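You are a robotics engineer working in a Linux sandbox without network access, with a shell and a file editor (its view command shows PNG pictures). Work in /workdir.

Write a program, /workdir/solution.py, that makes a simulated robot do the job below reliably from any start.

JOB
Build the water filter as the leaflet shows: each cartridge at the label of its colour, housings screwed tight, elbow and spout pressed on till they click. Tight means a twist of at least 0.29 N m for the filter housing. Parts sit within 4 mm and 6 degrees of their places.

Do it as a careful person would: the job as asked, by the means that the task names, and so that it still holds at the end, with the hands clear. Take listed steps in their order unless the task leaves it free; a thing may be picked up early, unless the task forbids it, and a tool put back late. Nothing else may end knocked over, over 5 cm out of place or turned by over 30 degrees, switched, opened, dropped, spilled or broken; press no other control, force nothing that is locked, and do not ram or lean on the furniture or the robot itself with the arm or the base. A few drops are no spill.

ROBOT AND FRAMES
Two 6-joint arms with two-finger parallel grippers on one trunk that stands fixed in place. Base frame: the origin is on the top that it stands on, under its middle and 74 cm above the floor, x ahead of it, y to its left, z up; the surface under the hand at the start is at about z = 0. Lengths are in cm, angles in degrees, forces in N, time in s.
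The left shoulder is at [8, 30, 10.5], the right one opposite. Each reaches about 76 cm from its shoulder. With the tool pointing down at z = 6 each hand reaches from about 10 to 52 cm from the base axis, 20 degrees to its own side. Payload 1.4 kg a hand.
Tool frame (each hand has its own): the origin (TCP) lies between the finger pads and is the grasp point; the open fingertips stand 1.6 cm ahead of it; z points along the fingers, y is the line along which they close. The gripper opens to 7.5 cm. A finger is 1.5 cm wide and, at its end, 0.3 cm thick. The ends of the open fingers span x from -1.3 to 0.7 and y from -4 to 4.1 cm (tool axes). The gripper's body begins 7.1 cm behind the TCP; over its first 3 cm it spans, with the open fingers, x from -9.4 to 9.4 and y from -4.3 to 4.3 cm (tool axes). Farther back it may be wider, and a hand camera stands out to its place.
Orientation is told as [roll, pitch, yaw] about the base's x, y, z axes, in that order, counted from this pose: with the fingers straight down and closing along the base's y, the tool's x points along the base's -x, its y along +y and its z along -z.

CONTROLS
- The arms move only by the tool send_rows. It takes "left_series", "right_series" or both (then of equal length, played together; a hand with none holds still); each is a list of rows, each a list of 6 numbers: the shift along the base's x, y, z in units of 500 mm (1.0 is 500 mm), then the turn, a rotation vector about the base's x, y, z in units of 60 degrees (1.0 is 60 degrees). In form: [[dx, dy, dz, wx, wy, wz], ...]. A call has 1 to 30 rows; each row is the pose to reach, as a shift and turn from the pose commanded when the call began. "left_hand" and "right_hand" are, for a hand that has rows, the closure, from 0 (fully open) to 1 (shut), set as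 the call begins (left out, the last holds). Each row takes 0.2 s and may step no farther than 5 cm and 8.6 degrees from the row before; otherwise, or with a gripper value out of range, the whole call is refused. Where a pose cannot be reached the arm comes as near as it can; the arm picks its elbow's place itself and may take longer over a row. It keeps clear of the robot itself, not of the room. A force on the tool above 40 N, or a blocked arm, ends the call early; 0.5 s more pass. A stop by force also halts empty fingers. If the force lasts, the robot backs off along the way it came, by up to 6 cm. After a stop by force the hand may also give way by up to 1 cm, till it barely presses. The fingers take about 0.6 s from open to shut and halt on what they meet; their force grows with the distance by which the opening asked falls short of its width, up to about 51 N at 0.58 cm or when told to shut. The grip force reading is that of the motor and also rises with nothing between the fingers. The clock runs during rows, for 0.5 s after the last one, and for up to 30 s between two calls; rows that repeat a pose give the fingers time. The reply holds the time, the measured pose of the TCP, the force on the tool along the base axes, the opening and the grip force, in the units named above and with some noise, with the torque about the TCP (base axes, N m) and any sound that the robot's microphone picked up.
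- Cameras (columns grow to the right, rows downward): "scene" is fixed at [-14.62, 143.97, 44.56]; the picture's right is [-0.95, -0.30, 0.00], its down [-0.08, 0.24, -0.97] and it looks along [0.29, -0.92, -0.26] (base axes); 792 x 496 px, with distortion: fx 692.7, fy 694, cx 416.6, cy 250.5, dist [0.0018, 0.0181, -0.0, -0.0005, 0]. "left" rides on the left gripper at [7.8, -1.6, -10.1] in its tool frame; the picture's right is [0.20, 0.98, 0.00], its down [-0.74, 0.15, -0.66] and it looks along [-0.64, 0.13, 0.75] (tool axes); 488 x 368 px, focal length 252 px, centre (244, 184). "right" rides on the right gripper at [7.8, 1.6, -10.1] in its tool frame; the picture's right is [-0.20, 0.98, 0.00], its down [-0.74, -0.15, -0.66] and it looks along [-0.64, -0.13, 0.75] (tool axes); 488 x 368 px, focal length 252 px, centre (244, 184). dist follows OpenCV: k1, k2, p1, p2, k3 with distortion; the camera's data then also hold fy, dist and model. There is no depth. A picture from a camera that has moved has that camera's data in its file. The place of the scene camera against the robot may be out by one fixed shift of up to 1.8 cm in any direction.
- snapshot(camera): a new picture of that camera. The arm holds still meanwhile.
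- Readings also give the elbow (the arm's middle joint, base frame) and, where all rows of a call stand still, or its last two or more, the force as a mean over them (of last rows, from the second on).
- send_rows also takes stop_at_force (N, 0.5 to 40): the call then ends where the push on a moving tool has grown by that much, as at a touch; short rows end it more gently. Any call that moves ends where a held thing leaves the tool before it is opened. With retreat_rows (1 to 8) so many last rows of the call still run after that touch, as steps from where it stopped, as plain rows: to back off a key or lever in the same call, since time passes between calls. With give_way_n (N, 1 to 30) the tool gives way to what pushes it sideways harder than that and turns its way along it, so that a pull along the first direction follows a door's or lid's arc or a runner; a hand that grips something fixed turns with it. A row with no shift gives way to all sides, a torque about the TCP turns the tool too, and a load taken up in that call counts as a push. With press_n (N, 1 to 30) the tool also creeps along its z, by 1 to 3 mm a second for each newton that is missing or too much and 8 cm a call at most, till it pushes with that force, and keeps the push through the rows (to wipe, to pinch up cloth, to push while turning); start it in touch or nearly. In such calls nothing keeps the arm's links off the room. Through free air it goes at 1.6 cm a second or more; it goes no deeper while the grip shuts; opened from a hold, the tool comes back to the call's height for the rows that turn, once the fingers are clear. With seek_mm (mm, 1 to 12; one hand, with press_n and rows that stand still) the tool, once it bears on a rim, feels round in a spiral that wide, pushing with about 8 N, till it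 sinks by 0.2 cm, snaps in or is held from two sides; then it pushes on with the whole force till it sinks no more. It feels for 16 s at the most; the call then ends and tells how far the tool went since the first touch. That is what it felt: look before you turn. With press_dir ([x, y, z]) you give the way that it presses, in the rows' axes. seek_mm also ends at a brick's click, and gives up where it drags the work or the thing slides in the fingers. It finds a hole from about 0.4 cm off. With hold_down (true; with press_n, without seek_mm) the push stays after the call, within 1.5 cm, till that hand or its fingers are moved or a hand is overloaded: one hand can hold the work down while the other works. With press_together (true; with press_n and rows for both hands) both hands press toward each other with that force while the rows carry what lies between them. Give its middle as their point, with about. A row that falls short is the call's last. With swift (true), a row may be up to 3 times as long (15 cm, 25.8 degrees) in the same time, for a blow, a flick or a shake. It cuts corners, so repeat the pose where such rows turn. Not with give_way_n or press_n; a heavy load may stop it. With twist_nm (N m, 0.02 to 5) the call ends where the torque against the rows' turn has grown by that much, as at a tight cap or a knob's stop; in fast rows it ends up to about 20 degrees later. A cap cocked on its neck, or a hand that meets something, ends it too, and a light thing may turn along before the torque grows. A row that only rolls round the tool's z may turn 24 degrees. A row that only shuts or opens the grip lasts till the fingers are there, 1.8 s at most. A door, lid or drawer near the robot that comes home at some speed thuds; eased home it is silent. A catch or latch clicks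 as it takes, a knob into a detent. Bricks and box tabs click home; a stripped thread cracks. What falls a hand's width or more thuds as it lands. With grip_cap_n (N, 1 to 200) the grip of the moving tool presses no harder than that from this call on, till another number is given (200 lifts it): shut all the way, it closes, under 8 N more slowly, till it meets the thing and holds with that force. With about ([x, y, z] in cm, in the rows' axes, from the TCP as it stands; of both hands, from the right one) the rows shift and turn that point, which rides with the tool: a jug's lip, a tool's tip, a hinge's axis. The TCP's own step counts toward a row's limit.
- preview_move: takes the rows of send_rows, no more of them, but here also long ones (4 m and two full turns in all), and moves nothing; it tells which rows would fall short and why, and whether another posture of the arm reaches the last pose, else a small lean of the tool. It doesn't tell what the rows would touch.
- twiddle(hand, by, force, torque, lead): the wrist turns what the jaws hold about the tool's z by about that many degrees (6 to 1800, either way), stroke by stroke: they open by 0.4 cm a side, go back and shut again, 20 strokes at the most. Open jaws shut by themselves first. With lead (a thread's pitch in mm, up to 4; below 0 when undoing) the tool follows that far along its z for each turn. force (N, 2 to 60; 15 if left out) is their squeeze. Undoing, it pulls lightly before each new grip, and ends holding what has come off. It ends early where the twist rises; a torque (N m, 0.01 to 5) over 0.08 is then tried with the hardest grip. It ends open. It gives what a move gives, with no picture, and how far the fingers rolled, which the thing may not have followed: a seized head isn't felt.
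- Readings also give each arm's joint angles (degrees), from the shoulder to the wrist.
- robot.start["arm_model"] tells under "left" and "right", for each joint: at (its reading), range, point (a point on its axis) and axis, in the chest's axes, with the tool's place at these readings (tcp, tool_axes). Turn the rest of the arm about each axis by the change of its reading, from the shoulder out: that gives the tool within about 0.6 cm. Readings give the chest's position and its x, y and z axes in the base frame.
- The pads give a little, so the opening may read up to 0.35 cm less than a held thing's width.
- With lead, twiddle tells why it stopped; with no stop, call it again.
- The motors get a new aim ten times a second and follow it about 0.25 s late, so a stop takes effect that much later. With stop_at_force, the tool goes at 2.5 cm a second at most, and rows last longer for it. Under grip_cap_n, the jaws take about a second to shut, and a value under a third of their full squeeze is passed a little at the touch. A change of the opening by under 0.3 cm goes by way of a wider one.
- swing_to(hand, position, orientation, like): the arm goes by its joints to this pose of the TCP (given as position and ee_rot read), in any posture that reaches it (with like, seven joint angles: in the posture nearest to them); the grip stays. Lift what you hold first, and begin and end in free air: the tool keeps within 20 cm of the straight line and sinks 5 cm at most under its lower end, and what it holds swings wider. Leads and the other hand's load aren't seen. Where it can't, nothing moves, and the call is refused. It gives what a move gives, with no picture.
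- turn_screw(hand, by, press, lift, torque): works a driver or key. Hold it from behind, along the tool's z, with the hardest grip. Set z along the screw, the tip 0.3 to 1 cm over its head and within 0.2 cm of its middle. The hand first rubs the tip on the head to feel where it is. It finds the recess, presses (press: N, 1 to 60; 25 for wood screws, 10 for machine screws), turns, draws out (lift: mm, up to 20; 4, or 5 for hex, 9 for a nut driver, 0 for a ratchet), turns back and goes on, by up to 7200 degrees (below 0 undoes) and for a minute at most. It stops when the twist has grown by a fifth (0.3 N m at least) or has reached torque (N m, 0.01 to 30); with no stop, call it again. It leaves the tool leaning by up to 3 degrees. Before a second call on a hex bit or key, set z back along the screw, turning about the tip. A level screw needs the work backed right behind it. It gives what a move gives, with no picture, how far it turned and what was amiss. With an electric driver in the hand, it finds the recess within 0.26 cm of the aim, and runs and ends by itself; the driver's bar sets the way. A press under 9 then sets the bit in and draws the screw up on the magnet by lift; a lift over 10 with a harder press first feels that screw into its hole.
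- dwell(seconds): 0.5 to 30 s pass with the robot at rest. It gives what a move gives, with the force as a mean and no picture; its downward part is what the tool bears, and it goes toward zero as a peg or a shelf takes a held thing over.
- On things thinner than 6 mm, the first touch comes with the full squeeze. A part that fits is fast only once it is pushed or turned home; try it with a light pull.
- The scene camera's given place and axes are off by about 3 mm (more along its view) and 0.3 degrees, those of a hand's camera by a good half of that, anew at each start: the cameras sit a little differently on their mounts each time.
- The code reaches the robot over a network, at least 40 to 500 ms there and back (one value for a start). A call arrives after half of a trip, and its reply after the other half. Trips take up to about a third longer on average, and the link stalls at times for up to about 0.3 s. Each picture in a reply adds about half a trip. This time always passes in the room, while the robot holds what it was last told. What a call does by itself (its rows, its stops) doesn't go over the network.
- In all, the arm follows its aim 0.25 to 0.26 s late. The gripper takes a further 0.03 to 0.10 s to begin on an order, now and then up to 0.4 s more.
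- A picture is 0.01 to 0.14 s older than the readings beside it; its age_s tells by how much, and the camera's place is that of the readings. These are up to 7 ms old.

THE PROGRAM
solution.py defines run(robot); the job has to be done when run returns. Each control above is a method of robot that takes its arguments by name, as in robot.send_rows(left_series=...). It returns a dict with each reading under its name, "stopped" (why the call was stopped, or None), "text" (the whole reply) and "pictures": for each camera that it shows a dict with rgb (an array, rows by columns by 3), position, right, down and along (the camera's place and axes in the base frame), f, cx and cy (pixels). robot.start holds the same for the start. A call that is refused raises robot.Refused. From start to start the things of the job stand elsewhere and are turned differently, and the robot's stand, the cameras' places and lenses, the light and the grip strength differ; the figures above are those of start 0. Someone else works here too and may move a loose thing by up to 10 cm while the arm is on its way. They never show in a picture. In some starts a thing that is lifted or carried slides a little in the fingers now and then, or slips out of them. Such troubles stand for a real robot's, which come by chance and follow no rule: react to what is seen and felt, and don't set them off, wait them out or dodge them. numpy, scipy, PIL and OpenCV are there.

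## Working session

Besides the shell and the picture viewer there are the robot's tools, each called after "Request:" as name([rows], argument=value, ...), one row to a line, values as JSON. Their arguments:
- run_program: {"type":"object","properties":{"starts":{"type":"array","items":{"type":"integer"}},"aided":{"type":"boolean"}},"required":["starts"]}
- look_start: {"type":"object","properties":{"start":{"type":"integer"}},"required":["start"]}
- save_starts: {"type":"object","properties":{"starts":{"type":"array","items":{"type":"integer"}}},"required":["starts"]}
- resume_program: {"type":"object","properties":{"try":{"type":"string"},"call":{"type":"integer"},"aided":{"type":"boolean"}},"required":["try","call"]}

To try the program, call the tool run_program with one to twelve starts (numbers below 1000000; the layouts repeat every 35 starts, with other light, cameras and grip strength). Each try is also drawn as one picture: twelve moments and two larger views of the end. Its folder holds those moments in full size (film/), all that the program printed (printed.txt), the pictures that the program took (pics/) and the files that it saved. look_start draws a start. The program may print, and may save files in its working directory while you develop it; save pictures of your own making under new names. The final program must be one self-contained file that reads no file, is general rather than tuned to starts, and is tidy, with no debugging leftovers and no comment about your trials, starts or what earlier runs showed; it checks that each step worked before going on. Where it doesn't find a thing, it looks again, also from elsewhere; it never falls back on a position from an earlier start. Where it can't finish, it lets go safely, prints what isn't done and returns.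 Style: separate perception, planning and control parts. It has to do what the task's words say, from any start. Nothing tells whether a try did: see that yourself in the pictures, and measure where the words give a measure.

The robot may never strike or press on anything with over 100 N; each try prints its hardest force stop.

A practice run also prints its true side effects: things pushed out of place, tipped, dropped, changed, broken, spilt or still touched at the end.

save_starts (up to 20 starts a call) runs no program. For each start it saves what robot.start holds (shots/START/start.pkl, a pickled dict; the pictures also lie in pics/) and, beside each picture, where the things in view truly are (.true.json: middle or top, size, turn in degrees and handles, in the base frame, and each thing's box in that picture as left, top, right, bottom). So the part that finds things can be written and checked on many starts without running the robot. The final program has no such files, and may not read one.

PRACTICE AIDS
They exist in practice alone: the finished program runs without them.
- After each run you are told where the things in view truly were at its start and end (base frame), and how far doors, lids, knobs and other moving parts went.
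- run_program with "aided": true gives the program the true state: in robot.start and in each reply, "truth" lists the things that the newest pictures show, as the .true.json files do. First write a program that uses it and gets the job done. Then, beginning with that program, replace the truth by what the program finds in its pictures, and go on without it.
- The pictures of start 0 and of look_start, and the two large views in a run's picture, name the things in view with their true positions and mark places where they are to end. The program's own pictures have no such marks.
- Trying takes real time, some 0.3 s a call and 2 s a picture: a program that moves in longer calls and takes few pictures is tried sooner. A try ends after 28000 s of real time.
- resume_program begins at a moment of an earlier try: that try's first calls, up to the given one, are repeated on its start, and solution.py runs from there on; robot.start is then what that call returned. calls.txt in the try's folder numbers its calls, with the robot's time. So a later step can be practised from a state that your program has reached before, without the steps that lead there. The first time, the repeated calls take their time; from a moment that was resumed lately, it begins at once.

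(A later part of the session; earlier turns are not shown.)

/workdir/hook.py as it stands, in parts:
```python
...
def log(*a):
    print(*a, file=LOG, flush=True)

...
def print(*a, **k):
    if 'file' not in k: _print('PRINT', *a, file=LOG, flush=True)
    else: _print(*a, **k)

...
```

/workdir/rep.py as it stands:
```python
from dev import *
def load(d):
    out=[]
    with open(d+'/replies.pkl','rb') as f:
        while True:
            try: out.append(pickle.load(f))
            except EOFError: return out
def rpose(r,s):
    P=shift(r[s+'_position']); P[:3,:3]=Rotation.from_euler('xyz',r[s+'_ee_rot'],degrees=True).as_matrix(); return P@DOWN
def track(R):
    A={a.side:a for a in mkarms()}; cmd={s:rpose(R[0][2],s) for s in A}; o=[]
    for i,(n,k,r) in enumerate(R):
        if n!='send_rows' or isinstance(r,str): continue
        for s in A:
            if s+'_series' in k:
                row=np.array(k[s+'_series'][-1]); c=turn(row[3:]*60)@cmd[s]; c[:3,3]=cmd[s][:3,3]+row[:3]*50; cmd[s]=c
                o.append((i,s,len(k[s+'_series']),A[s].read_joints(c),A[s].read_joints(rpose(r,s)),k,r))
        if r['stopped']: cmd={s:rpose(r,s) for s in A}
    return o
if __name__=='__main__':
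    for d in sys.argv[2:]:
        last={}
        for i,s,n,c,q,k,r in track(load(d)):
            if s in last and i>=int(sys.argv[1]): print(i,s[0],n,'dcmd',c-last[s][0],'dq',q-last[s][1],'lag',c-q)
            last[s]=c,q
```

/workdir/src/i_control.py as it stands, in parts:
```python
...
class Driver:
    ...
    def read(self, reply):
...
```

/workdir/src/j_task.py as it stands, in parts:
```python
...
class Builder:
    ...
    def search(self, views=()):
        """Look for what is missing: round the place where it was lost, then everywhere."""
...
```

Request:
run_program(starts=[53,58,61,62,64,66,67,69,45,46,37,55], aided=true)

```text
start 53: the program ran to its end; ended at 1137 s after 682 calls; force stops 0; side effects: none; picture: runs/020_start53/film.png
truly, at the start (base frame, cm): filter manifold middle [33.5, -14.0, 4.1], turned -90.0 degrees; housing seal middle [25.5, 9.5, 1.7], turned -90.0 degrees; cartridge washer middle [45.0, -6.5, 1.6], turned -90.0 degrees; cream filter cartridge middle [32.0, 25.2, 4.7], turned -33.0 degrees; centring cap middle [21.8, -31.0, 1.6], turned -1.0 degrees; housing seal middle [35.0, 9.5, 1.7], turned -90.0 degrees; cartridge washer middle [45.0, -14.0, 1.6], turned -90.0 degrees; black filter cartridge middle [42.5, 21.7, 4.7], turned 103.0 degrees; centring cap middle [13.6, -13.4, 0.9], turned 37.0 degrees; housing seal middle [44.5, 9.5, 1.7], turned -90.0 degrees; cartridge washer middle [45.0, -21.5, 1.6], turned -90.0 degrees; orange filter cartridge middle [14.5, 22.7, 1.9], turned 85.0 degrees; centring cap middle [13.5, -41.7, 0.9], turned -31.0 degrees; filter housing middle [28.6, -52.7, 6.4], turned -59.0 degrees; filter housing middle [38.2, -44.9, 6.4], turned 86.0 degrees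; filter housing middle [54.9, -42.1, 5.7], turned 175.0 degrees
truly, at the end (base frame, cm): filter manifold middle [33.5, -14.0, 4.1], turned -90.0 degrees; housing seal middle [33.5, -5.6, 4.1], turned -47.0 degrees; cream filter cartridge middle [33.5, -5.7, 10.1], turned -71.0 degrees; centring cap middle [33.5, -5.7, 14.3], turned 83.0 degrees; housing seal middle [33.4, -14.0, 4.1], turned -96.0 degrees; black filter cartridge middle [33.5, -14.0, 10.2], turned 58.0 degrees; centring cap middle [33.4, -14.0, 14.4], turned 31.0 degrees; housing seal middle [33.4, -22.4, 4.1], turned -104.0 degrees; orange filter cartridge middle [33.5, -22.4, 10.2], turned -29.0 degrees; centring cap middle [33.5, -22.4, 14.4], turned -15.0 degrees; filter housing middle [33.5, -22.4, 10.1], turned -14.0 degrees; filter housing middle [33.5, -14.0, 10.1], turned 142.0 degrees; filter housing middle [33.5, -5.6, 10.1], turned -140.0 degrees; inlet elbow middle [33.5, 0.8, 5.9], turned -89.0 degrees; swan-neck spout middle [31.4, -28.3, 10.6], turned -90.0 degrees

start 58: the program ran to its end; ended at 1126 s after 661 calls; force stops 0; side effects: none; picture: runs/020_start58/film.png
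truly, at the start (base frame, cm): filter manifold middle [33.5, 16.0, 4.1], turned -90.0 degrees; housing seal middle [25.5, 39.5, 1.7], turned -90.0 degrees; cartridge washer middle [45.0, 23.5, 1.6], turned -90.0 degrees; cream filter cartridge middle [36.4, 54.4, 4.7], turned -179.0 degrees; centring cap middle [29.8, -18.7, 1.6], turned 138.0 degrees; housing seal middle [35.0, 39.5, 1.7], turned -90.0 degrees; cartridge washer middle [45.0, 16.0, 1.6], turned -90.0 degrees; black filter cartridge middle [48.0, 52.2, 4.7], turned 164.0 degrees; centring cap middle [22.9, 14.0, 1.6], turned 81.0 degrees; housing seal middle [44.5, 39.5, 1.7], turned -90.0 degrees; cartridge washer middle [45.0, 8.5, 1.6], turned -90.0 degrees; orange filter cartridge middle [28.2, 48.9, 4.7], turned 164.0 degrees; centring cap middle [56.9, -9.6, 0.9], turned -157.0 degrees; filter housing middle [22.5, -21.6, 6.4], turned -89.0 degrees; filter housing middle [34.4, -6.1, 6.4], turned 93.0 degrees; filter housing middle [42.8, -15.1, 6.4], turned -40.0 degrees
truly, at the end (base frame, cm): filter manifold middle [33.5, 16.0, 4.1], turned -90.0 degrees; housing seal middle [33.5, 7.6, 4.1], turned -107.0 degrees; cream filter cartridge middle [33.5, 24.4, 10.1], turned 130.0 degrees; centring cap middle [33.4, 7.6, 14.4], turned -102.0 degrees; housing seal middle [33.5, 24.5, 4.1], turned -109.0 degrees; black filter cartridge middle [33.5, 16.0, 10.2], turned 104.0 degrees; centring cap middle [33.4, 24.4, 14.3], turned 113.0 degrees; housing seal middle [33.5, 16.0, 4.1], turned -128.0 degrees; orange filter cartridge middle [33.4, 7.6, 10.2], turned 86.0 degrees; centring cap middle [33.5, 16.0, 14.4], turned -169.0 degrees; filter housing middle [33.5, 16.0, 10.1], turned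 -62.0 degrees; filter housing middle [33.5, 24.4, 10.1], turned 126.0 degrees; filter housing middle [33.5, 7.6, 10.1], turned -7.0 degrees; inlet elbow middle [33.5, 30.9, 5.9], turned -90.0 degrees; swan-neck spout middle [31.4, 1.8, 10.6], turned -91.0 degrees

start 61: the program ran to its end; ended at 1253 s after 634 calls; force stops 0; side effects: none; picture: runs/020_start61/film.png
truly, at the start (base frame, cm): filter manifold middle [33.5, -24.0, 4.1], turned -90.0 degrees; housing seal middle [25.5, -0.5, 1.7], turned -90.0 degrees; cartridge washer middle [45.0, -16.5, 1.6], turned -90.0 degrees; cream filter cartridge middle [34.7, 11.6, 4.7], turned 39.0 degrees; centring cap middle [17.3, -44.8, 0.9], turned -32.0 degrees; housing seal middle [35.0, -0.5, 1.7], turned -90.0 degrees; cartridge washer middle [45.0, -24.0, 1.6], turned -90.0 degrees; black filter cartridge middle [46.2, 14.3, 4.7], turned 114.0 degrees; centring cap middle [14.4, -52.5, 0.9], turned -172.0 degrees; housing seal middle [44.5, -0.5, 1.7], turned -90.0 degrees; cartridge washer middle [45.0, -31.5, 1.6], turned -90.0 degrees; orange filter cartridge middle [11.9, 7.0, 4.0], turned 82.0 degrees; centring cap middle [39.0, -47.2, 1.6], turned -7.0 degrees; filter housing middle [25.5, -54.0, 6.4], turned -90.0 degrees; filter housing middle [32.5, -62.2, 6.4], turned -172.0 degrees; filter housing middle [44.1, -62.0, 6.4], turned -32.0 degrees
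truly, at the end (base frame, cm): filter manifold middle [33.5, -24.0, 4.1], turned -90.0 degrees; housing seal middle [33.5, -15.6, 4.1], turned -92.0 degrees; cream filter cartridge middle [33.5, -15.6, 10.1], turned 16.0 degrees; centring cap middle [33.5, -32.4, 14.4], turned -30.0 degrees; housing seal middle [33.5, -23.9, 4.1], turned -67.0 degrees; black filter cartridge middle [33.5, -24.0, 10.2], turned 72.0 degrees; centring cap middle [33.4, -24.0, 14.4], turned -85.0 degrees; housing seal middle [33.5, -32.4, 4.1], turned -131.0 degrees; orange filter cartridge middle [33.5, -32.3, 10.2], turned 1.0 degrees; centring cap middle [33.5, -15.6, 14.3], turned 40.0 degrees; filter housing middle [33.5, -24.0, 10.1], turned -43.0 degrees; filter housing middle [33.5, -32.4, 10.1], turned -142.0 degrees; filter housing middle [33.5, -15.6, 10.1], turned 20.0 degrees; inlet elbow middle [33.5, -9.1, 5.9], turned -89.0 degrees; swan-neck spout middle [31.4, -38.3, 10.6], turned -90.0 degrees

start 62: the program ran to its end; ended at 1268 s after 693 calls; force stops 0; side effects: none; picture: runs/020_start62/film.png
truly, at the start (base frame, cm): filter manifold middle [33.5, 16.0, 4.1], turned -90.0 degrees; housing seal middle [25.5, 39.5, 1.7], turned -90.0 degrees; cartridge washer middle [45.0, 23.5, 1.6], turned -90.0 degrees; cream filter cartridge middle [23.9, 64.0, 1.9], turned -171.0 degrees; centring cap middle [14.5, 15.1, 0.9], turned 102.0 degrees; housing seal middle [35.0, 39.5, 1.7], turned -90.0 degrees; cartridge washer middle [45.0, 16.0, 1.6], turned -90.0 degrees; black filter cartridge middle [54.9, 50.5, 4.0], turned -1.0 degrees; centring cap middle [22.7, -22.9, 1.6], turned -81.0 degrees; housing seal middle [44.5, 39.5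, 1.7], turned -90.0 degrees; cartridge washer middle [45.0, 8.5, 1.6], turned -90.0 degrees; orange filter cartridge middle [27.6, 48.4, 4.7], turned 116.0 degrees; centring cap middle [57.0, -9.6, 0.9], turned 123.0 degrees; filter housing middle [23.1, -13.0, 6.4], turned 56.0 degrees; filter housing middle [36.3, -24.0, 6.4], turned 47.0 degrees; filter housing middle [43.0, -6.6, 6.4], turned 61.0 degrees
truly, at the end (base frame, cm): filter manifold middle [33.5, 16.0, 4.1], turned -90.0 degrees; housing seal middle [33.4, 7.6, 4.1], turned -167.0 degrees; cream filter cartridge middle [33.5, 24.4, 10.1], turned -35.0 degrees; centring cap middle [33.5, 24.5, 14.3], turned -63.0 degrees; housing seal middle [33.5, 24.4, 4.1], turned -138.0 degrees; black filter cartridge middle [33.4, 16.0, 10.2], turned 11.0 degrees; centring cap middle [33.5, 7.7, 14.4], turned -97.0 degrees; housing seal middle [33.4, 16.0, 4.1], turned 111.0 degrees; orange filter cartridge middle [33.5, 7.7, 10.2], turned -32.0 degrees; centring cap middle [33.4, 16.0, 14.4], turned 141.0 degrees; filter housing middle [33.5, 24.4, 10.1], turned 106.0 degrees; filter housing middle [33.5, 7.6, 10.1], turned 85.0 degrees; filter housing middle [33.5, 16.0, 10.1], turned 65.0 degrees; inlet elbow middle [33.5, 30.9, 5.9], turned -90.0 degrees; swan-neck spout middle [31.4, 1.7, 10.6], turned -89.0 degrees

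start 64: the program ran to its end; ended at 1227 s after 698 calls; force stops 0; side effects: none; picture: runs/020_start64/film.png
truly, at the start (base frame, cm): filter manifold middle [33.5, 16.0, 4.1], turned -90.0 degrees; housing seal middle [25.5, 39.5, 1.7], turned -90.0 degrees; cartridge washer middle [45.0, 23.5, 1.6], turned -90.0 degrees; cream filter cartridge middle [34.5, 46.5, 4.7], turned 138.0 degrees; housing seal middle [35.0, 39.5, 1.7], turned -90.0 degrees; cartridge washer middle [45.0, 16.0, 1.6], turned -90.0 degrees; black filter cartridge middle [41.5, 52.6, 4.7], turned 53.0 degrees; centring cap middle [47.8, -21.8, 1.6], turned 51.0 degrees; housing seal middle [44.5, 39.5, 1.7], turned -90.0 degrees; cartridge washer middle [45.0, 8.5, 1.6], turned -90.0 degrees; orange filter cartridge middle [28.0, 55.6, 4.7], turned -113.0 degrees; centring cap middle [5.7, 11.4, 0.9], turned -147.0 degrees; filter housing middle [25.2, -4.9, 6.4], turned -173.0 degrees; filter housing middle [35.1, -9.9, 6.4], turned 60.0 degrees; filter housing middle [39.7, -21.3, 6.4], turned 175.0 degrees; inlet elbow middle [42.3, 27.9, 2.4], turned -14.0 degrees
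truly, at the end (base frame, cm): filter manifold middle [33.5, 16.0, 4.1], turned -90.0 degrees; housing seal middle [33.4, 16.0, 4.1], turned -96.0 degrees; cream filter cartridge middle [33.4, 24.4, 10.1], turned 104.0 degrees; centring cap middle [33.5, 24.4, 14.3], turned 68.0 degrees; housing seal middle [33.5, 7.6, 4.1], turned -142.0 degrees; black filter cartridge middle [33.4, 16.0, 10.2], turned -22.0 degrees; centring cap middle [33.5, 7.7, 14.4], turned -161.0 degrees; housing seal middle [33.5, 24.4, 4.1], turned -121.0 degrees; orange filter cartridge middle [33.4, 7.6, 10.2], turned 155.0 degrees; centring cap middle [33.4, 16.0, 14.4], turned -135.0 degrees; filter housing middle [33.5, 16.0, 10.1], turned -162.0 degrees; filter housing middle [33.5, 24.4, 10.1], turned 104.0 degrees; filter housing middle [33.5, 7.6, 10.1], turned -138.0 degrees; inlet elbow middle [33.5, 30.9, 5.9], turned -89.0 degrees; swan-neck spout middle [31.4, 1.8, 10.6], turned -91.0 degrees

start 66: the program ran to its end; ended at 1075 s after 691 calls; force stops 0; side effects: none; picture: runs/020_start66/film.png
truly, at the start (base frame, cm): filter manifold middle [33.5, 11.0, 4.1], turned -90.0 degrees; housing seal middle [25.5, 34.5, 1.7], turned -90.0 degrees; cartridge washer middle [45.0, 18.5, 1.6], turned -90.0 degrees; cream filter cartridge middle [37.5, 45.1, 4.7], turned 63.0 degrees; centring cap middle [23.1, 21.1, 1.6], turned -161.0 degrees; housing seal middle [35.0, 34.5, 1.7], turned -90.0 degrees; cartridge washer middle [45.0, 11.0, 1.6], turned -90.0 degrees; black filter cartridge middle [47.0, 46.0, 4.7], turned 127.0 degrees; centring cap middle [24.2, -13.5, 1.6], turned -123.0 degrees; housing seal middle [44.5, 34.5, 1.7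], turned -90.0 degrees; cartridge washer middle [45.0, 3.5, 1.6], turned -90.0 degrees; orange filter cartridge middle [21.7, 42.8, 4.7], turned 142.0 degrees; centring cap middle [18.2, -1.1, 1.3], turned 145.0 degrees; filter housing middle [20.4, -21.7, 6.4], turned -156.0 degrees; filter housing middle [30.1, -29.0, 6.4], turned 109.0 degrees; filter housing middle [47.4, -21.9, 6.4], turned 131.0 degrees
truly, at the end (base frame, cm): filter manifold middle [33.5, 11.0, 4.1], turned -90.0 degrees; housing seal middle [33.5, 19.4, 4.1], turned -124.0 degrees; cream filter cartridge middle [33.5, 19.4, 10.1], turned 33.0 degrees; centring cap middle [33.4, 19.4, 14.3], turned -178.0 degrees; housing seal middle [33.5, 11.0, 4.1], turned -121.0 degrees; black filter cartridge middle [33.5, 11.0, 10.2], turned 69.0 degrees; centring cap middle [33.5, 2.6, 14.4], turned -91.0 degrees; housing seal middle [33.4, 2.6, 4.1], turned -76.0 degrees; orange filter cartridge middle [33.4, 2.6, 10.2], turned 63.0 degrees; centring cap middle [33.5, 11.0, 14.4], turned 157.0 degrees; filter housing middle [33.5, 19.4, 10.1], turned -110.0 degrees; filter housing middle [33.5, 2.6, 10.1], turned 153.0 degrees; filter housing middle [33.5, 11.0, 10.1], turned -177.0 degrees; inlet elbow middle [33.5, 25.8, 5.9], turned -89.0 degrees; swan-neck spout middle [31.4, -3.3, 10.6], turned -91.0 degrees

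start 67: the program ran to its end; ended at 1105 s after 699 calls; force stops 0; side effects: none; picture: runs/020_start67/film.png
truly, at the start (base frame, cm): filter manifold middle [28.5, 16.0, 4.1], turned -90.0 degrees; cartridge washer middle [40.0, 23.5, 1.6], turned -90.0 degrees; centring cap middle [34.6, -23.1, 1.6], turned 50.0 degrees; housing seal middle [30.0, 39.5, 1.7], turned -90.0 degrees; cartridge washer middle [40.0, 16.0, 1.6], turned -90.0 degrees; black filter cartridge middle [41.4, 47.3, 4.7], turned -170.0 degrees; centring cap middle [38.8, -4.5, 1.6], turned -1.0 degrees; housing seal middle [39.5, 39.5, 1.7], turned -90.0 degrees; cartridge washer middle [40.0, 8.5, 1.6], turned -90.0 degrees; orange filter cartridge middle [9.9, 49.3, 1.9], turned -84.0 degrees; centring cap middle [18.6, 13.7, 1.6], turned 153.0 degrees; filter housing middle [11.8, -5.7, 6.0], turned 157.0 degrees; filter housing middle [28.6, -7.6, 6.4], turned 153.0 degrees; filter housing middle [37.3, -13.5, 6.4], turned -27.0 degrees; inlet elbow middle [36.5, 28.9, 2.4], turned -106.0 degrees; swan-neck spout middle [40.0, 1.5, 7.1], turned -90.0 degrees
truly, at the end (base frame, cm): filter manifold middle [28.5, 16.0, 4.1], turned -90.0 degrees; housing seal middle [28.5, 16.0, 4.1], turned -111.0 degrees; cream filter cartridge middle [28.5, 24.5, 10.1], turned -92.0 degrees; centring cap middle [28.4, 16.0, 14.4], turned 98.0 degrees; housing seal middle [28.5, 24.5, 4.1], turned -138.0 degrees; black filter cartridge middle [28.4, 16.0, 10.2], turned 126.0 degrees; centring cap middle [28.4, 7.6, 14.4], turned 55.0 degrees; housing seal middle [28.4, 7.6, 4.1], turned -159.0 degrees; orange filter cartridge middle [28.4, 7.6, 10.2], turned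 -119.0 degrees; centring cap middle [28.5, 24.5, 14.3], turned -136.0 degrees; filter housing middle [28.5, 7.6, 10.1], turned -142.0 degrees; filter housing middle [28.5, 24.4, 10.1], turned -169.0 degrees; filter housing middle [28.5, 16.0, 10.1], turned -12.0 degrees; inlet elbow middle [28.5, 30.9, 5.9], turned -90.0 degrees; swan-neck spout middle [26.4, 1.7, 10.6], turned -90.0 degrees

start 69: the program ran to its end; ended at 1075 s after 640 calls; force stops 0; side effects: none; picture: runs/020_start69/film.png
truly, at the start (base frame, cm): filter manifold middle [33.5, 16.0, 4.1], turned -90.0 degrees; housing seal middle [25.5, 39.5, 1.7], turned -90.0 degrees; cartridge washer middle [45.0, 23.5, 1.6], turned -90.0 degrees; cream filter cartridge middle [39.5, 51.8, 4.7], turned 177.0 degrees; centring cap middle [32.9, -7.8, 1.6], turned -36.0 degrees; housing seal middle [35.0, 39.5, 1.7], turned -90.0 degrees; cartridge washer middle [45.0, 16.0, 1.6], turned -90.0 degrees; black filter cartridge middle [34.8, 63.0, 1.9], turned -2.0 degrees; centring cap middle [10.1, 12.7, 0.9], turned -1.0 degrees; housing seal middle [44.5, 39.5, 1.7], turned -90.0 degrees; cartridge washer middle [45.0, 8.5, 1.6], turned -90.0 degrees; orange filter cartridge middle [28.9, 49.6, 4.7], turned 165.0 degrees; filter housing middle [14.6, -11.9, 5.7], turned -37.0 degrees; filter housing middle [33.3, -17.6, 6.4], turned 72.0 degrees; filter housing middle [42.5, -18.3, 6.4], turned 96.0 degrees; inlet elbow middle [48.9, 31.4, 2.4], turned 49.0 degrees
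truly, at the end (base frame, cm): filter manifold middle [33.5, 16.0, 4.1], turned -90.0 degrees; housing seal middle [33.4, 7.7, 4.1], turned -65.0 degrees; cream filter cartridge middle [33.5, 24.4, 10.1], turned 128.0 degrees; centring cap middle [33.5, 16.1, 14.4], turned -63.0 degrees; housing seal middle [33.5, 24.5, 4.1], turned -123.0 degrees; black filter cartridge middle [33.5, 16.1, 10.2], turned 38.0 degrees; centring cap middle [33.4, 24.5, 14.3], turned 41.0 degrees; housing seal middle [33.5, 16.1, 4.1], turned -138.0 degrees; orange filter cartridge middle [33.4, 7.7, 10.2], turned 84.0 degrees; centring cap middle [33.4, 7.6, 14.4], turned 83.0 degrees; filter housing middle [33.5, 24.4, 10.1], turned 31.0 degrees; filter housing middle [33.5, 16.0, 10.1], turned 77.0 degrees; filter housing middle [33.5, 7.6, 10.1], turned 130.0 degrees; inlet elbow middle [33.5, 30.9, 5.9], turned -90.0 degrees; swan-neck spout middle [31.4, 1.8, 10.6], turned -92.0 degrees

start 45: the program ran to its end; ended at 1376 s after 654 calls; force stops 0; side effects: none; picture: runs/020_start45/film.png
truly, at the start (base frame, cm): filter manifold middle [15.6, 12.4, 3.8], turned -178.0 degrees; housing seal middle [25.5, 29.5, 1.7], turned -90.0 degrees; cartridge washer middle [45.0, 13.5, 1.6], turned -90.0 degrees; cream filter cartridge middle [34.1, 53.4, 1.9], turned -174.0 degrees; centring cap middle [40.0, 5.3, 1.6], turned 1.0 degrees; housing seal middle [35.0, 29.5, 1.7], turned -90.0 degrees; cartridge washer middle [45.0, 6.0, 1.6], turned -90.0 degrees; black filter cartridge middle [49.3, 52.6, 1.9], turned 174.0 degrees; centring cap middle [42.5, -33.3, 1.6], turned 6.0 degrees; housing seal middle [44.5, 29.5, 1.7], turned -90.0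 degrees; cartridge washer middle [45.0, -1.5, 1.6], turned -90.0 degrees; orange filter cartridge middle [29.2, 41.2, 4.7], turned -90.0 degrees; centring cap middle [9.5, -12.2, 0.9], turned 166.0 degrees; filter housing middle [27.1, -28.5, 6.4], turned -162.0 degrees; filter housing middle [35.4, -20.1, 6.4], turned 71.0 degrees; filter housing middle [44.8, -20.3, 6.4], turned -93.0 degrees
truly, at the end (base frame, cm): filter manifold middle [15.9, 12.9, 3.8], turned 175.0 degrees; housing seal middle [15.9, 12.8, 3.8], turned -141.0 degrees; cream filter cartridge middle [24.1, 12.2, 10.0], turned -86.0 degrees; centring cap middle [24.0, 12.2, 14.2], turned -6.0 degrees; housing seal middle [7.5, 13.6, 3.6], turned -144.0 degrees; black filter cartridge middle [15.7, 12.9, 9.8], turned 149.0 degrees; centring cap middle [15.5, 12.9, 14.0], turned 60.0 degrees; housing seal middle [24.3, 12.1, 4.1], turned -131.0 degrees; orange filter cartridge middle [7.3, 13.6, 9.6], turned 159.0 degrees; centring cap middle [7.2, 13.7, 13.8], turned -150.0 degrees; filter housing middle [7.4, 13.6, 9.6], turned -66.0 degrees; filter housing middle [24.1, 12.1, 10.0], turned 114.0 degrees; filter housing middle [15.7, 12.9, 9.8], turned -25.0 degrees; inlet elbow middle [30.6, 11.6, 6.0], turned 175.0 degrees; swan-neck spout middle [1.7, 16.1, 9.9], turned 174.0 degrees

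start 46: the program ran to its end; ended at 1213 s after 679 calls; force stops 0; side effects: none; picture: runs/020_start46/film.png
truly, at the start (base frame, cm): filter manifold middle [33.5, -4.0, 4.1], turned -90.0 degrees; housing seal middle [25.5, 19.5, 1.7], turned -90.0 degrees; cartridge washer middle [45.0, 3.5, 1.6], turned -90.0 degrees; cream filter cartridge middle [45.3, 43.3, 1.9], turned -172.0 degrees; centring cap middle [27.4, -26.3, 1.6], turned -38.0 degrees; housing seal middle [35.0, 19.5, 1.7], turned -90.0 degrees; cartridge washer middle [45.0, -4.0, 1.6], turned -90.0 degrees; black filter cartridge middle [54.3, 40.1, 4.0], turned -64.0 degrees; centring cap middle [16.5, -16.0, 0.9], turned -49.0 degrees; housing seal middle [44.5, 19.5, 1.7], turned -90.0 degrees; cartridge washer middle [45.0, -11.5, 1.6], turned -90.0 degrees; orange filter cartridge middle [26.3, 33.7, 4.7], turned 138.0 degrees; centring cap middle [52.6, -30.5, 1.3], turned -109.0 degrees; filter housing middle [24.7, -43.1, 6.4], turned 91.0 degrees; filter housing middle [38.1, -32.6, 6.4], turned 115.0 degrees; filter housing middle [49.0, -42.4, 6.4], turned -25.0 degrees
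truly, at the end (base frame, cm): filter manifold middle [33.5, -4.0, 4.1], turned -90.0 degrees; housing seal middle [33.4, -4.1, 4.1], turned -122.0 degrees; cream filter cartridge middle [33.5, 4.3, 10.1], turned -51.0 degrees; centring cap middle [33.3, -12.4, 14.4], turned -28.0 degrees; housing seal middle [33.4, 4.4, 4.1], turned -107.0 degrees; black filter cartridge middle [33.4, -4.0, 10.2], turned -116.0 degrees; centring cap middle [33.4, 4.3, 14.3], turned -21.0 degrees; orange filter cartridge middle [33.4, -12.4, 10.2], turned 43.0 degrees; centring cap middle [33.4, -4.1, 14.4], turned -44.0 degrees; filter housing middle [33.5, -4.0, 10.1], turned 102.0 degrees; filter housing middle [33.5, -12.4, 10.1], turned 95.0 degrees; filter housing middle [33.5, 4.4, 10.1], turned 11.0 degrees; inlet elbow middle [33.5, 10.8, 5.9], turned -90.0 degrees; swan-neck spout middle [31.4, -18.3, 10.6], turned -90.0 degrees

start 37: the program ran to its end; ended at 1387 s after 709 calls; force stops 0; side effects: none; picture: runs/020_start37/film.png
truly, at the start (base frame, cm): filter manifold middle [24.5, 15.1, 4.1], turned 117.0 degrees; housing seal middle [25.5, 39.5, 1.7], turned -90.0 degrees; cartridge washer middle [45.0, 23.5, 1.6], turned -90.0 degrees; cream filter cartridge middle [23.4, 62.0, 1.9], turned 0.0 degrees; centring cap middle [25.6, -8.1, 1.6], turned 144.0 degrees; housing seal middle [35.0, 39.5, 1.7], turned -90.0 degrees; cartridge washer middle [45.0, 16.0, 1.6], turned -90.0 degrees; black filter cartridge middle [44.8, 55.9, 4.7], turned -109.0 degrees; centring cap middle [23.4, -21.2, 1.6], turned 128.0 degrees; housing seal middle [44.5, 39.5, 1.7], turned -90.0 degrees; cartridge washer middle [45.0, 8.5, 1.6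], turned -90.0 degrees; orange filter cartridge middle [27.8, 51.7, 4.7], turned 73.0 degrees; centring cap middle [42.6, -22.7, 1.6], turned -16.0 degrees; filter housing middle [11.9, -10.7, 5.7], turned -175.0 degrees; filter housing middle [34.2, -10.8, 6.4], turned 14.0 degrees; filter housing middle [44.5, -14.0, 6.4], turned -90.0 degrees
truly, at the end (base frame, cm): filter manifold middle [24.5, 15.1, 4.1], turned 117.0 degrees; cream filter cartridge middle [28.3, 7.6, 10.1], turned 39.0 degrees; centring cap middle [24.5, 15.1, 14.4], turned 164.0 degrees; black filter cartridge middle [24.5, 15.1, 10.2], turned -175.0 degrees; centring cap middle [28.3, 7.6, 14.3], turned 123.0 degrees; housing seal middle [20.8, 22.6, 4.1], turned -65.0 degrees; orange filter cartridge middle [20.7, 22.6, 10.2], turned 5.0 degrees; centring cap middle [20.7, 22.6, 14.4], turned 36.0 degrees; filter housing middle [24.5, 15.1, 10.1], turned -132.0 degrees; filter housing middle [28.3, 7.6, 10.1], turned 19.0 degrees; filter housing middle [20.7, 22.6, 10.1], turned -40.0 degrees; swan-neck spout middle [19.9, 28.8, 10.6], turned 117.0 degrees

start 55: the program ran to its end; ended at 1341 s after 685 calls; force stops 0; side effects: none; picture: runs/020_start55/film.png
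truly, at the start (base frame, cm): filter manifold middle [30.9, 17.8, 4.1], turned 89.0 degrees; housing seal middle [25.5, 39.5, 1.7], turned -90.0 degrees; cartridge washer middle [45.0, 23.5, 1.6], turned -90.0 degrees; centring cap middle [20.2, 7.2, 1.6], turned -165.0 degrees; housing seal middle [35.0, 39.5, 1.7], turned -90.0 degrees; cartridge washer middle [45.0, 16.0, 1.6], turned -90.0 degrees; black filter cartridge middle [47.5, 50.1, 4.7], turned -116.0 degrees; centring cap middle [11.2, -2.4, 0.9], turned -136.0 degrees; housing seal middle [44.5, 39.5, 1.7], turned -90.0 degrees; cartridge washer middle [45.0, 8.5, 1.6], turned -90.0 degrees; orange filter cartridge middle [20.9, 54.6, 4.7], turned 70.0 degrees; centring cap middle [40.8, -23.5, 1.6], turned 120.0 degrees; filter housing middle [25.2, -19.2, 6.4], turned -77.0 degrees; filter housing middle [43.6, -10.7, 6.4], turned 138.0 degrees; filter housing middle [61.6, -10.4, 5.7], turned -167.0 degrees; inlet elbow middle [45.5, 31.1, 2.4], turned -90.0 degrees
truly, at the end (base frame, cm): filter manifold middle [30.9, 17.9, 4.1], turned 89.0 degrees; housing seal middle [30.7, 9.5, 4.1], turned -157.0 degrees; cream filter cartridge middle [30.7, 9.5, 10.1], turned 149.0 degrees; centring cap middle [30.9, 17.9, 14.4], turned -109.0 degrees; housing seal middle [30.9, 17.9, 4.1], turned -133.0 degrees; black filter cartridge middle [30.9, 17.8, 10.2], turned -166.0 degrees; centring cap middle [30.6, 9.5, 14.3], turned -79.0 degrees; housing seal middle [31.1, 26.3, 4.1], turned -100.0 degrees; orange filter cartridge middle [31.1, 26.3, 10.2], turned -9.0 degrees; centring cap middle [31.1, 26.3, 14.4], turned 167.0 degrees; filter housing middle [30.9, 17.9, 10.1], turned -47.0 degrees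; filter housing middle [30.7, 9.5, 10.1], turned 168.0 degrees; filter housing middle [31.1, 26.3, 10.1], turned -101.0 degrees; inlet elbow middle [30.5, 3.0, 5.9], turned 87.0 degrees; swan-neck spout middle [33.3, 32.1, 10.6], turned 89.0 degrees
```

```bash
cd /workdir; cp -r src src_v5; ./summ 020; ls runs/020_start46 | grep -v state; cat runs/020_start46/printed.txt | tail -5; grep -h "SITS seal" runs/020*/log.txt | grep -vc True
```

```text
== runs/020_start37 180 pics; END cpu 54    mem 268 MB wall 45 | misses:  4 cap 1 spout 
   The filter is built. @1250
== runs/020_start45 173 pics; END cpu 51    mem 267 MB wall 47 | misses:  2 washer 
   the cap isn't where it was. @499
   The filter is built. @1140
== runs/020_start46 177 pics; END cpu 47    mem 245 MB wall 40 | misses: 
   the cap isn't where it was. @489
   The filter is built. @1172
== runs/020_start53 179 pics; END cpu 50    mem 246 MB wall 41 | misses:  2 elbow 1 seal 
   the orange cartridge isn't where it was. @400
   The filter is built. @1164
== runs/020_start55 179 pics; END cpu 51    mem 266 MB wall 43 | misses:  1 spout 
   the cap isn't where it was. @466
   The filter is built. @1142
== runs/020_start58 172 pics; END cpu 43    mem 246 MB wall 40 | misses:  1 spout 
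   The filter is built. @1145
== runs/020_start61 167 pics; END cpu 42    mem 248 MB wall 44 | misses:  1 elbow 
   The filter is built. @1077
== runs/020_start62 179 pics; END cpu 53    mem 246 MB wall 43 | misses: 
   the left arm was stopped in row 13 (left hand): the held thing left the tool; the commanded pose is now the measured one. @60
   the elbow isn't where it was. @995
   The filter is built. @1174
== runs/020_start64 181 pics; END cpu 47    mem 248 MB wall 42 | misses:  1 seal 1 spout 
   The filter is built. @1202
== runs/020_start66 171 pics; END cpu 42    mem 247 MB wall 41 | misses:  6 elbow 1 spout 1 washer 
   The filter is built. @1155
== runs/020_start67 181 pics; END cpu 50    mem 243 MB wall 39 | misses:  2 cap 
   The filter is built. @1133
== runs/020_start69 168 pics; END cpu 44    mem 245 MB wall 38 | misses: 
   The filter is built. @1081
calls.txt
film
film.png
log.txt
ov
pics
printed.txt
replies.pkl
solution.py
1
```

View /workdir/runs/020_start37/film.png

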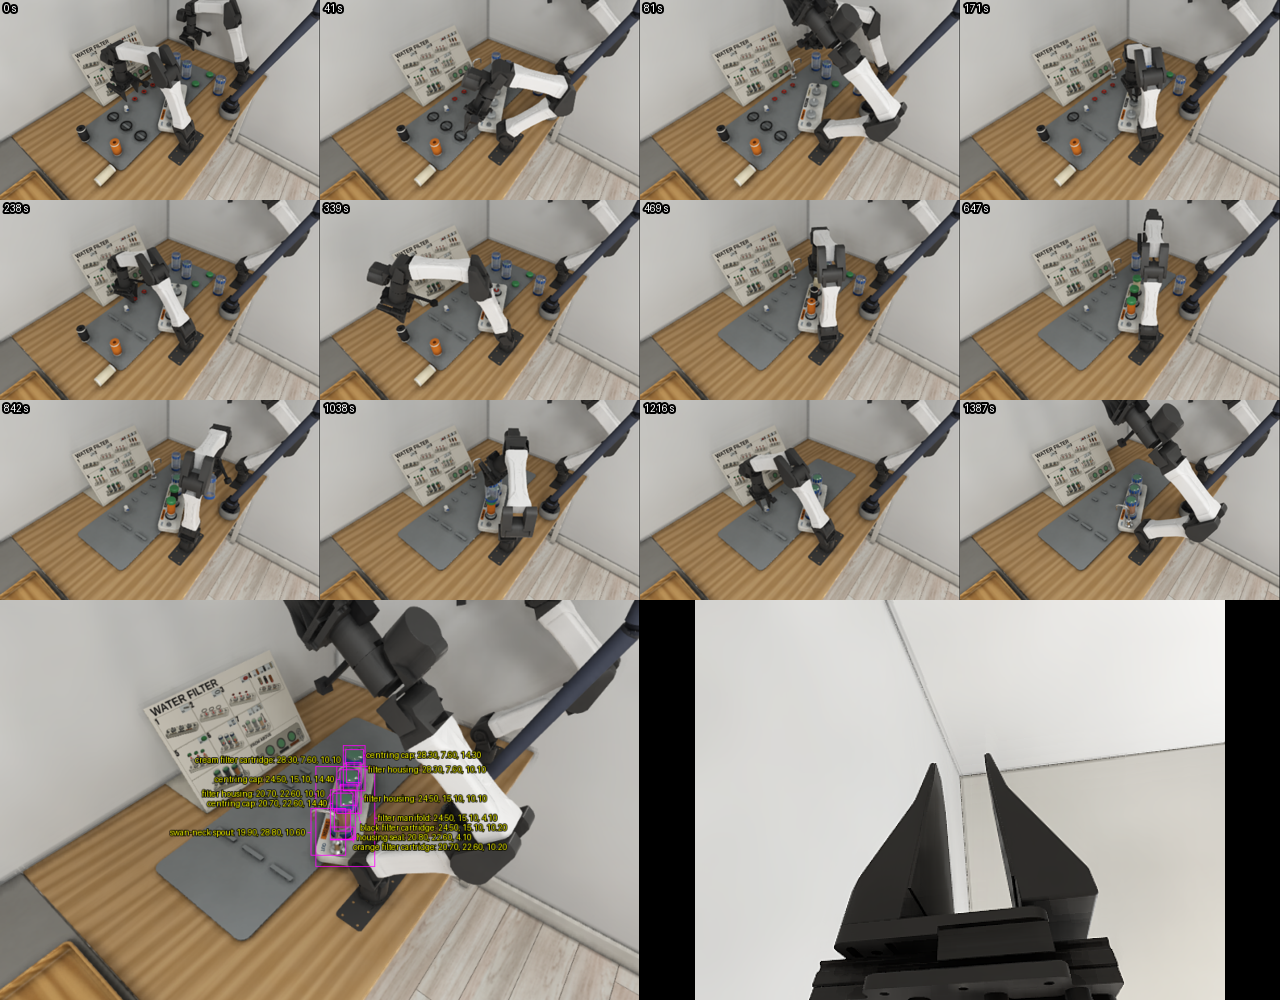

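```bash
cd /workdir && grep "SITS seal" runs/020*/log.txt | grep -v True; grep -B1 "SITS seal" runs/020_start46/log.txt | cut -c1-200; cat > tq.py <<'E'
import glob,re,sys
for d in sorted(glob.glob(f'runs/{sys.argv[1]}_start*')):
    L=open(d+'/log.txt').read().split('\n'); o=[]
    for i,l in enumerate(L):
        if 'twist_nm' in l and 'stopped' in l:
            s=[]
            for m in L[i:i+9]:
                if s and ' n4 ' not in m: break
                s.append(re.search(r' T \[[^,]*,[^,]*, ([^\]]*)\]',m)[1].replace('0.','.'))
            o.append(' '.join(s))
    print(d[9:],sum('twist_nm' in l for l in L),'|'.join(o))
E
python tq.py 020; python - <<'E'
from rep import load
R=load('runs/020_start46')
for i,(n,k,r) in enumerate(R):
    if n=='snapshot' and i>450:
        s=[(t['centre'],t['tilt']) for t in r['truth'] if 'seal' in t['name'] and t['centre'][1]<-8]
        if s: print(i,s,end=' ')
E
```

```text
runs/020_start62/log.txt:   SITS seal False [ 0.09  0.12  1.42  2.79 22.51 -0.44]
   fit seal sup 0.93 n 48 moved [-0.02  0.    0.02] turn 1.2 tilt 1.0 at [33.56  4.59  4.15] err [ 0.06  0.19 -0.05] ttilt 0 tyaw -107.0 [3.9, 4.4]
   SITS seal True [-0.   -0.02  0.02  0.99 -0.69 -0.  ]
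--
   fit seal sup 0.93 n 51 moved [-0.04 -0.01  0.  ] turn 0.7 tilt 0.7 at [33.56 -3.78  4.12] err [ 0.16  0.22 -0.08] ttilt 0 tyaw -122.0 [3.9, 4.4]
   SITS seal True [ 0.01 -0.04  0.    0.36 -0.63 -0.  ]
--
   fit seal sup 0.86 n 53 moved [0.02 0.04 0.02] turn 0.6 tilt 0.5 at [ 33.42 -12.2    4.17] err [-0.08  0.2  -0.03] ttilt 0 tyaw -128.0 [3.9, 4.4]
   SITS seal True [-0.04  0.02  0.02  0.17 -0.53  0.  ]
start37 31 -.08 .19 .34 .51 .59|-.08 .09 .32 .46 .61|-.07 .22 .36 .45 .57
start45 27 -.03 .14 .35 .48 .59|-.22 .07 .36 .47 .55 .72|-.11 .22 .45 .56
start46 28 -.14 .13 .34 .5 .67|.01 .21 .38 .52 .63|-.03 .19 .41 .53 .6
start53 28 -.04 .19 .45 .58|-.07 .14 .38 .61|-.11 .2 .4 .46 .67
start55 27 -.12 .12 .39 .54 .69|-.06 .15 .38 .58|-.09 .17 .38 .48 .54 .7
start58 28 -.13 .14 .35 .48 .58|-.08 .12 .36 .49 .59|-.11 .09 .4 .51 .59
start61 27 -.08 .12 .38 .44 .55 .7|-.04 .2 .34 .47 .59|-.02 .19 .37 .47 .65
start62 27 -.01 .21 .37 .45 .66|-.03 .21 .4 .53 .58|-.12 .13 .4 .47 .58
start64 27 -.13 .13 .41 .48 .65|-.11 .11 .31 .54 .6|-.09 .16 .38 .47 .59
start66 30 -.07 .08 .4 .48 .58|.0 .23 .39 .53 .63|-.15 .08 .44 .51 .61
start67 27 -.11 .14 .39 .49 .58|-.12 .17 .39 .51 .63|-.08 .14 .35 .49 .63
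start69 27 -.08 .18 .39 .53 .62|-.14 .13 .47 .54 .63|-.15 .16 .32 .5 .62
451 [([33.5, -12.4, 4.2], 0)] 453 [([33.5, -12.4, 4.2], 0)] 457 [([33.5, -12.4, 4.2], 0)] 459 [([33.5, -12.4, 4.2], 0)] 466 [([33.5, -12.4, 4.2], 0)] 468 [([33.5, -12.4, 4.2], 0)] 514 [([33.5, -12.4, 4.2], 0)] 516 [([33.5, -12.4, 4.2], 0)] 518 [([33.5, -12.4, 4.2], 0)] 524 [([33.5, -12.4, 4.2], 0)] 526 [([33.5, -12.4, 4.2], 0)] 528 [([33.5, -12.4, 4.2], 0)] 532 [([33.5, -12.4, 4.2], 0)] 535 [([33.5, -12.4, 4.2], 0)] 542 [([33.5, -12.4, 4.2], 0)] 544 [([33.5, -12.4, 4.2], 0)] 590 [([33.5, -12.4, 4.1], 0)] 593 [([33.5, -12.4, 4.1], 0)] 595 [([33.5, -12.4, 4.1], 0)] 602 [([33.5, -12.4, 4.1], 0)] 604 [([33.5, -12.4, 4.1], 0)] 608 [([33.5, -12.4, 4.1], 0)] 610 [([33.5, -12.4, 4.1], 0)] 612 [([33.5, -12.4, 4.1], 0)] 618 [([33.5, -12.4, 4.1], 0)] 620 [([33.5, -12.4, 4.1], 0)] 622 [([33.5, -12.4, 4.1], 0)] 624 [([33.5, -12.4, 4.1], 0)] 626 [([33.5, -12.4, 4.1], 0)] 633 [([33.5, -12.4, 4.1], 0)] 636 [([33.5, -12.4, 4.1], 0)] 638 [([33.5, -12.4, 4.1], 0)] 644 [([33.5, -12.4, 4.1], 0)] 646 [([33.5, -12.4, 4.1], 0)] 650 [([33.5, -12.4, 4.1], 0)] 653 [([33.5, -12.4, 4.1], 0)] 655 [([33.5, -12.4, 4.1], 0)] 661 [([33.5, -12.4, 4.1], 0)] 664 [([33.5, -12.4, 4.1], 0)] 666 [([33.5, -12.4, 4.1], 0)] 668 [([33.5, -12.4, 4.1], 0)] 670 [([33.5, -12.4, 4.1], 0)] 678 [([33.5, -12.4, 4.1], 0)] 
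```

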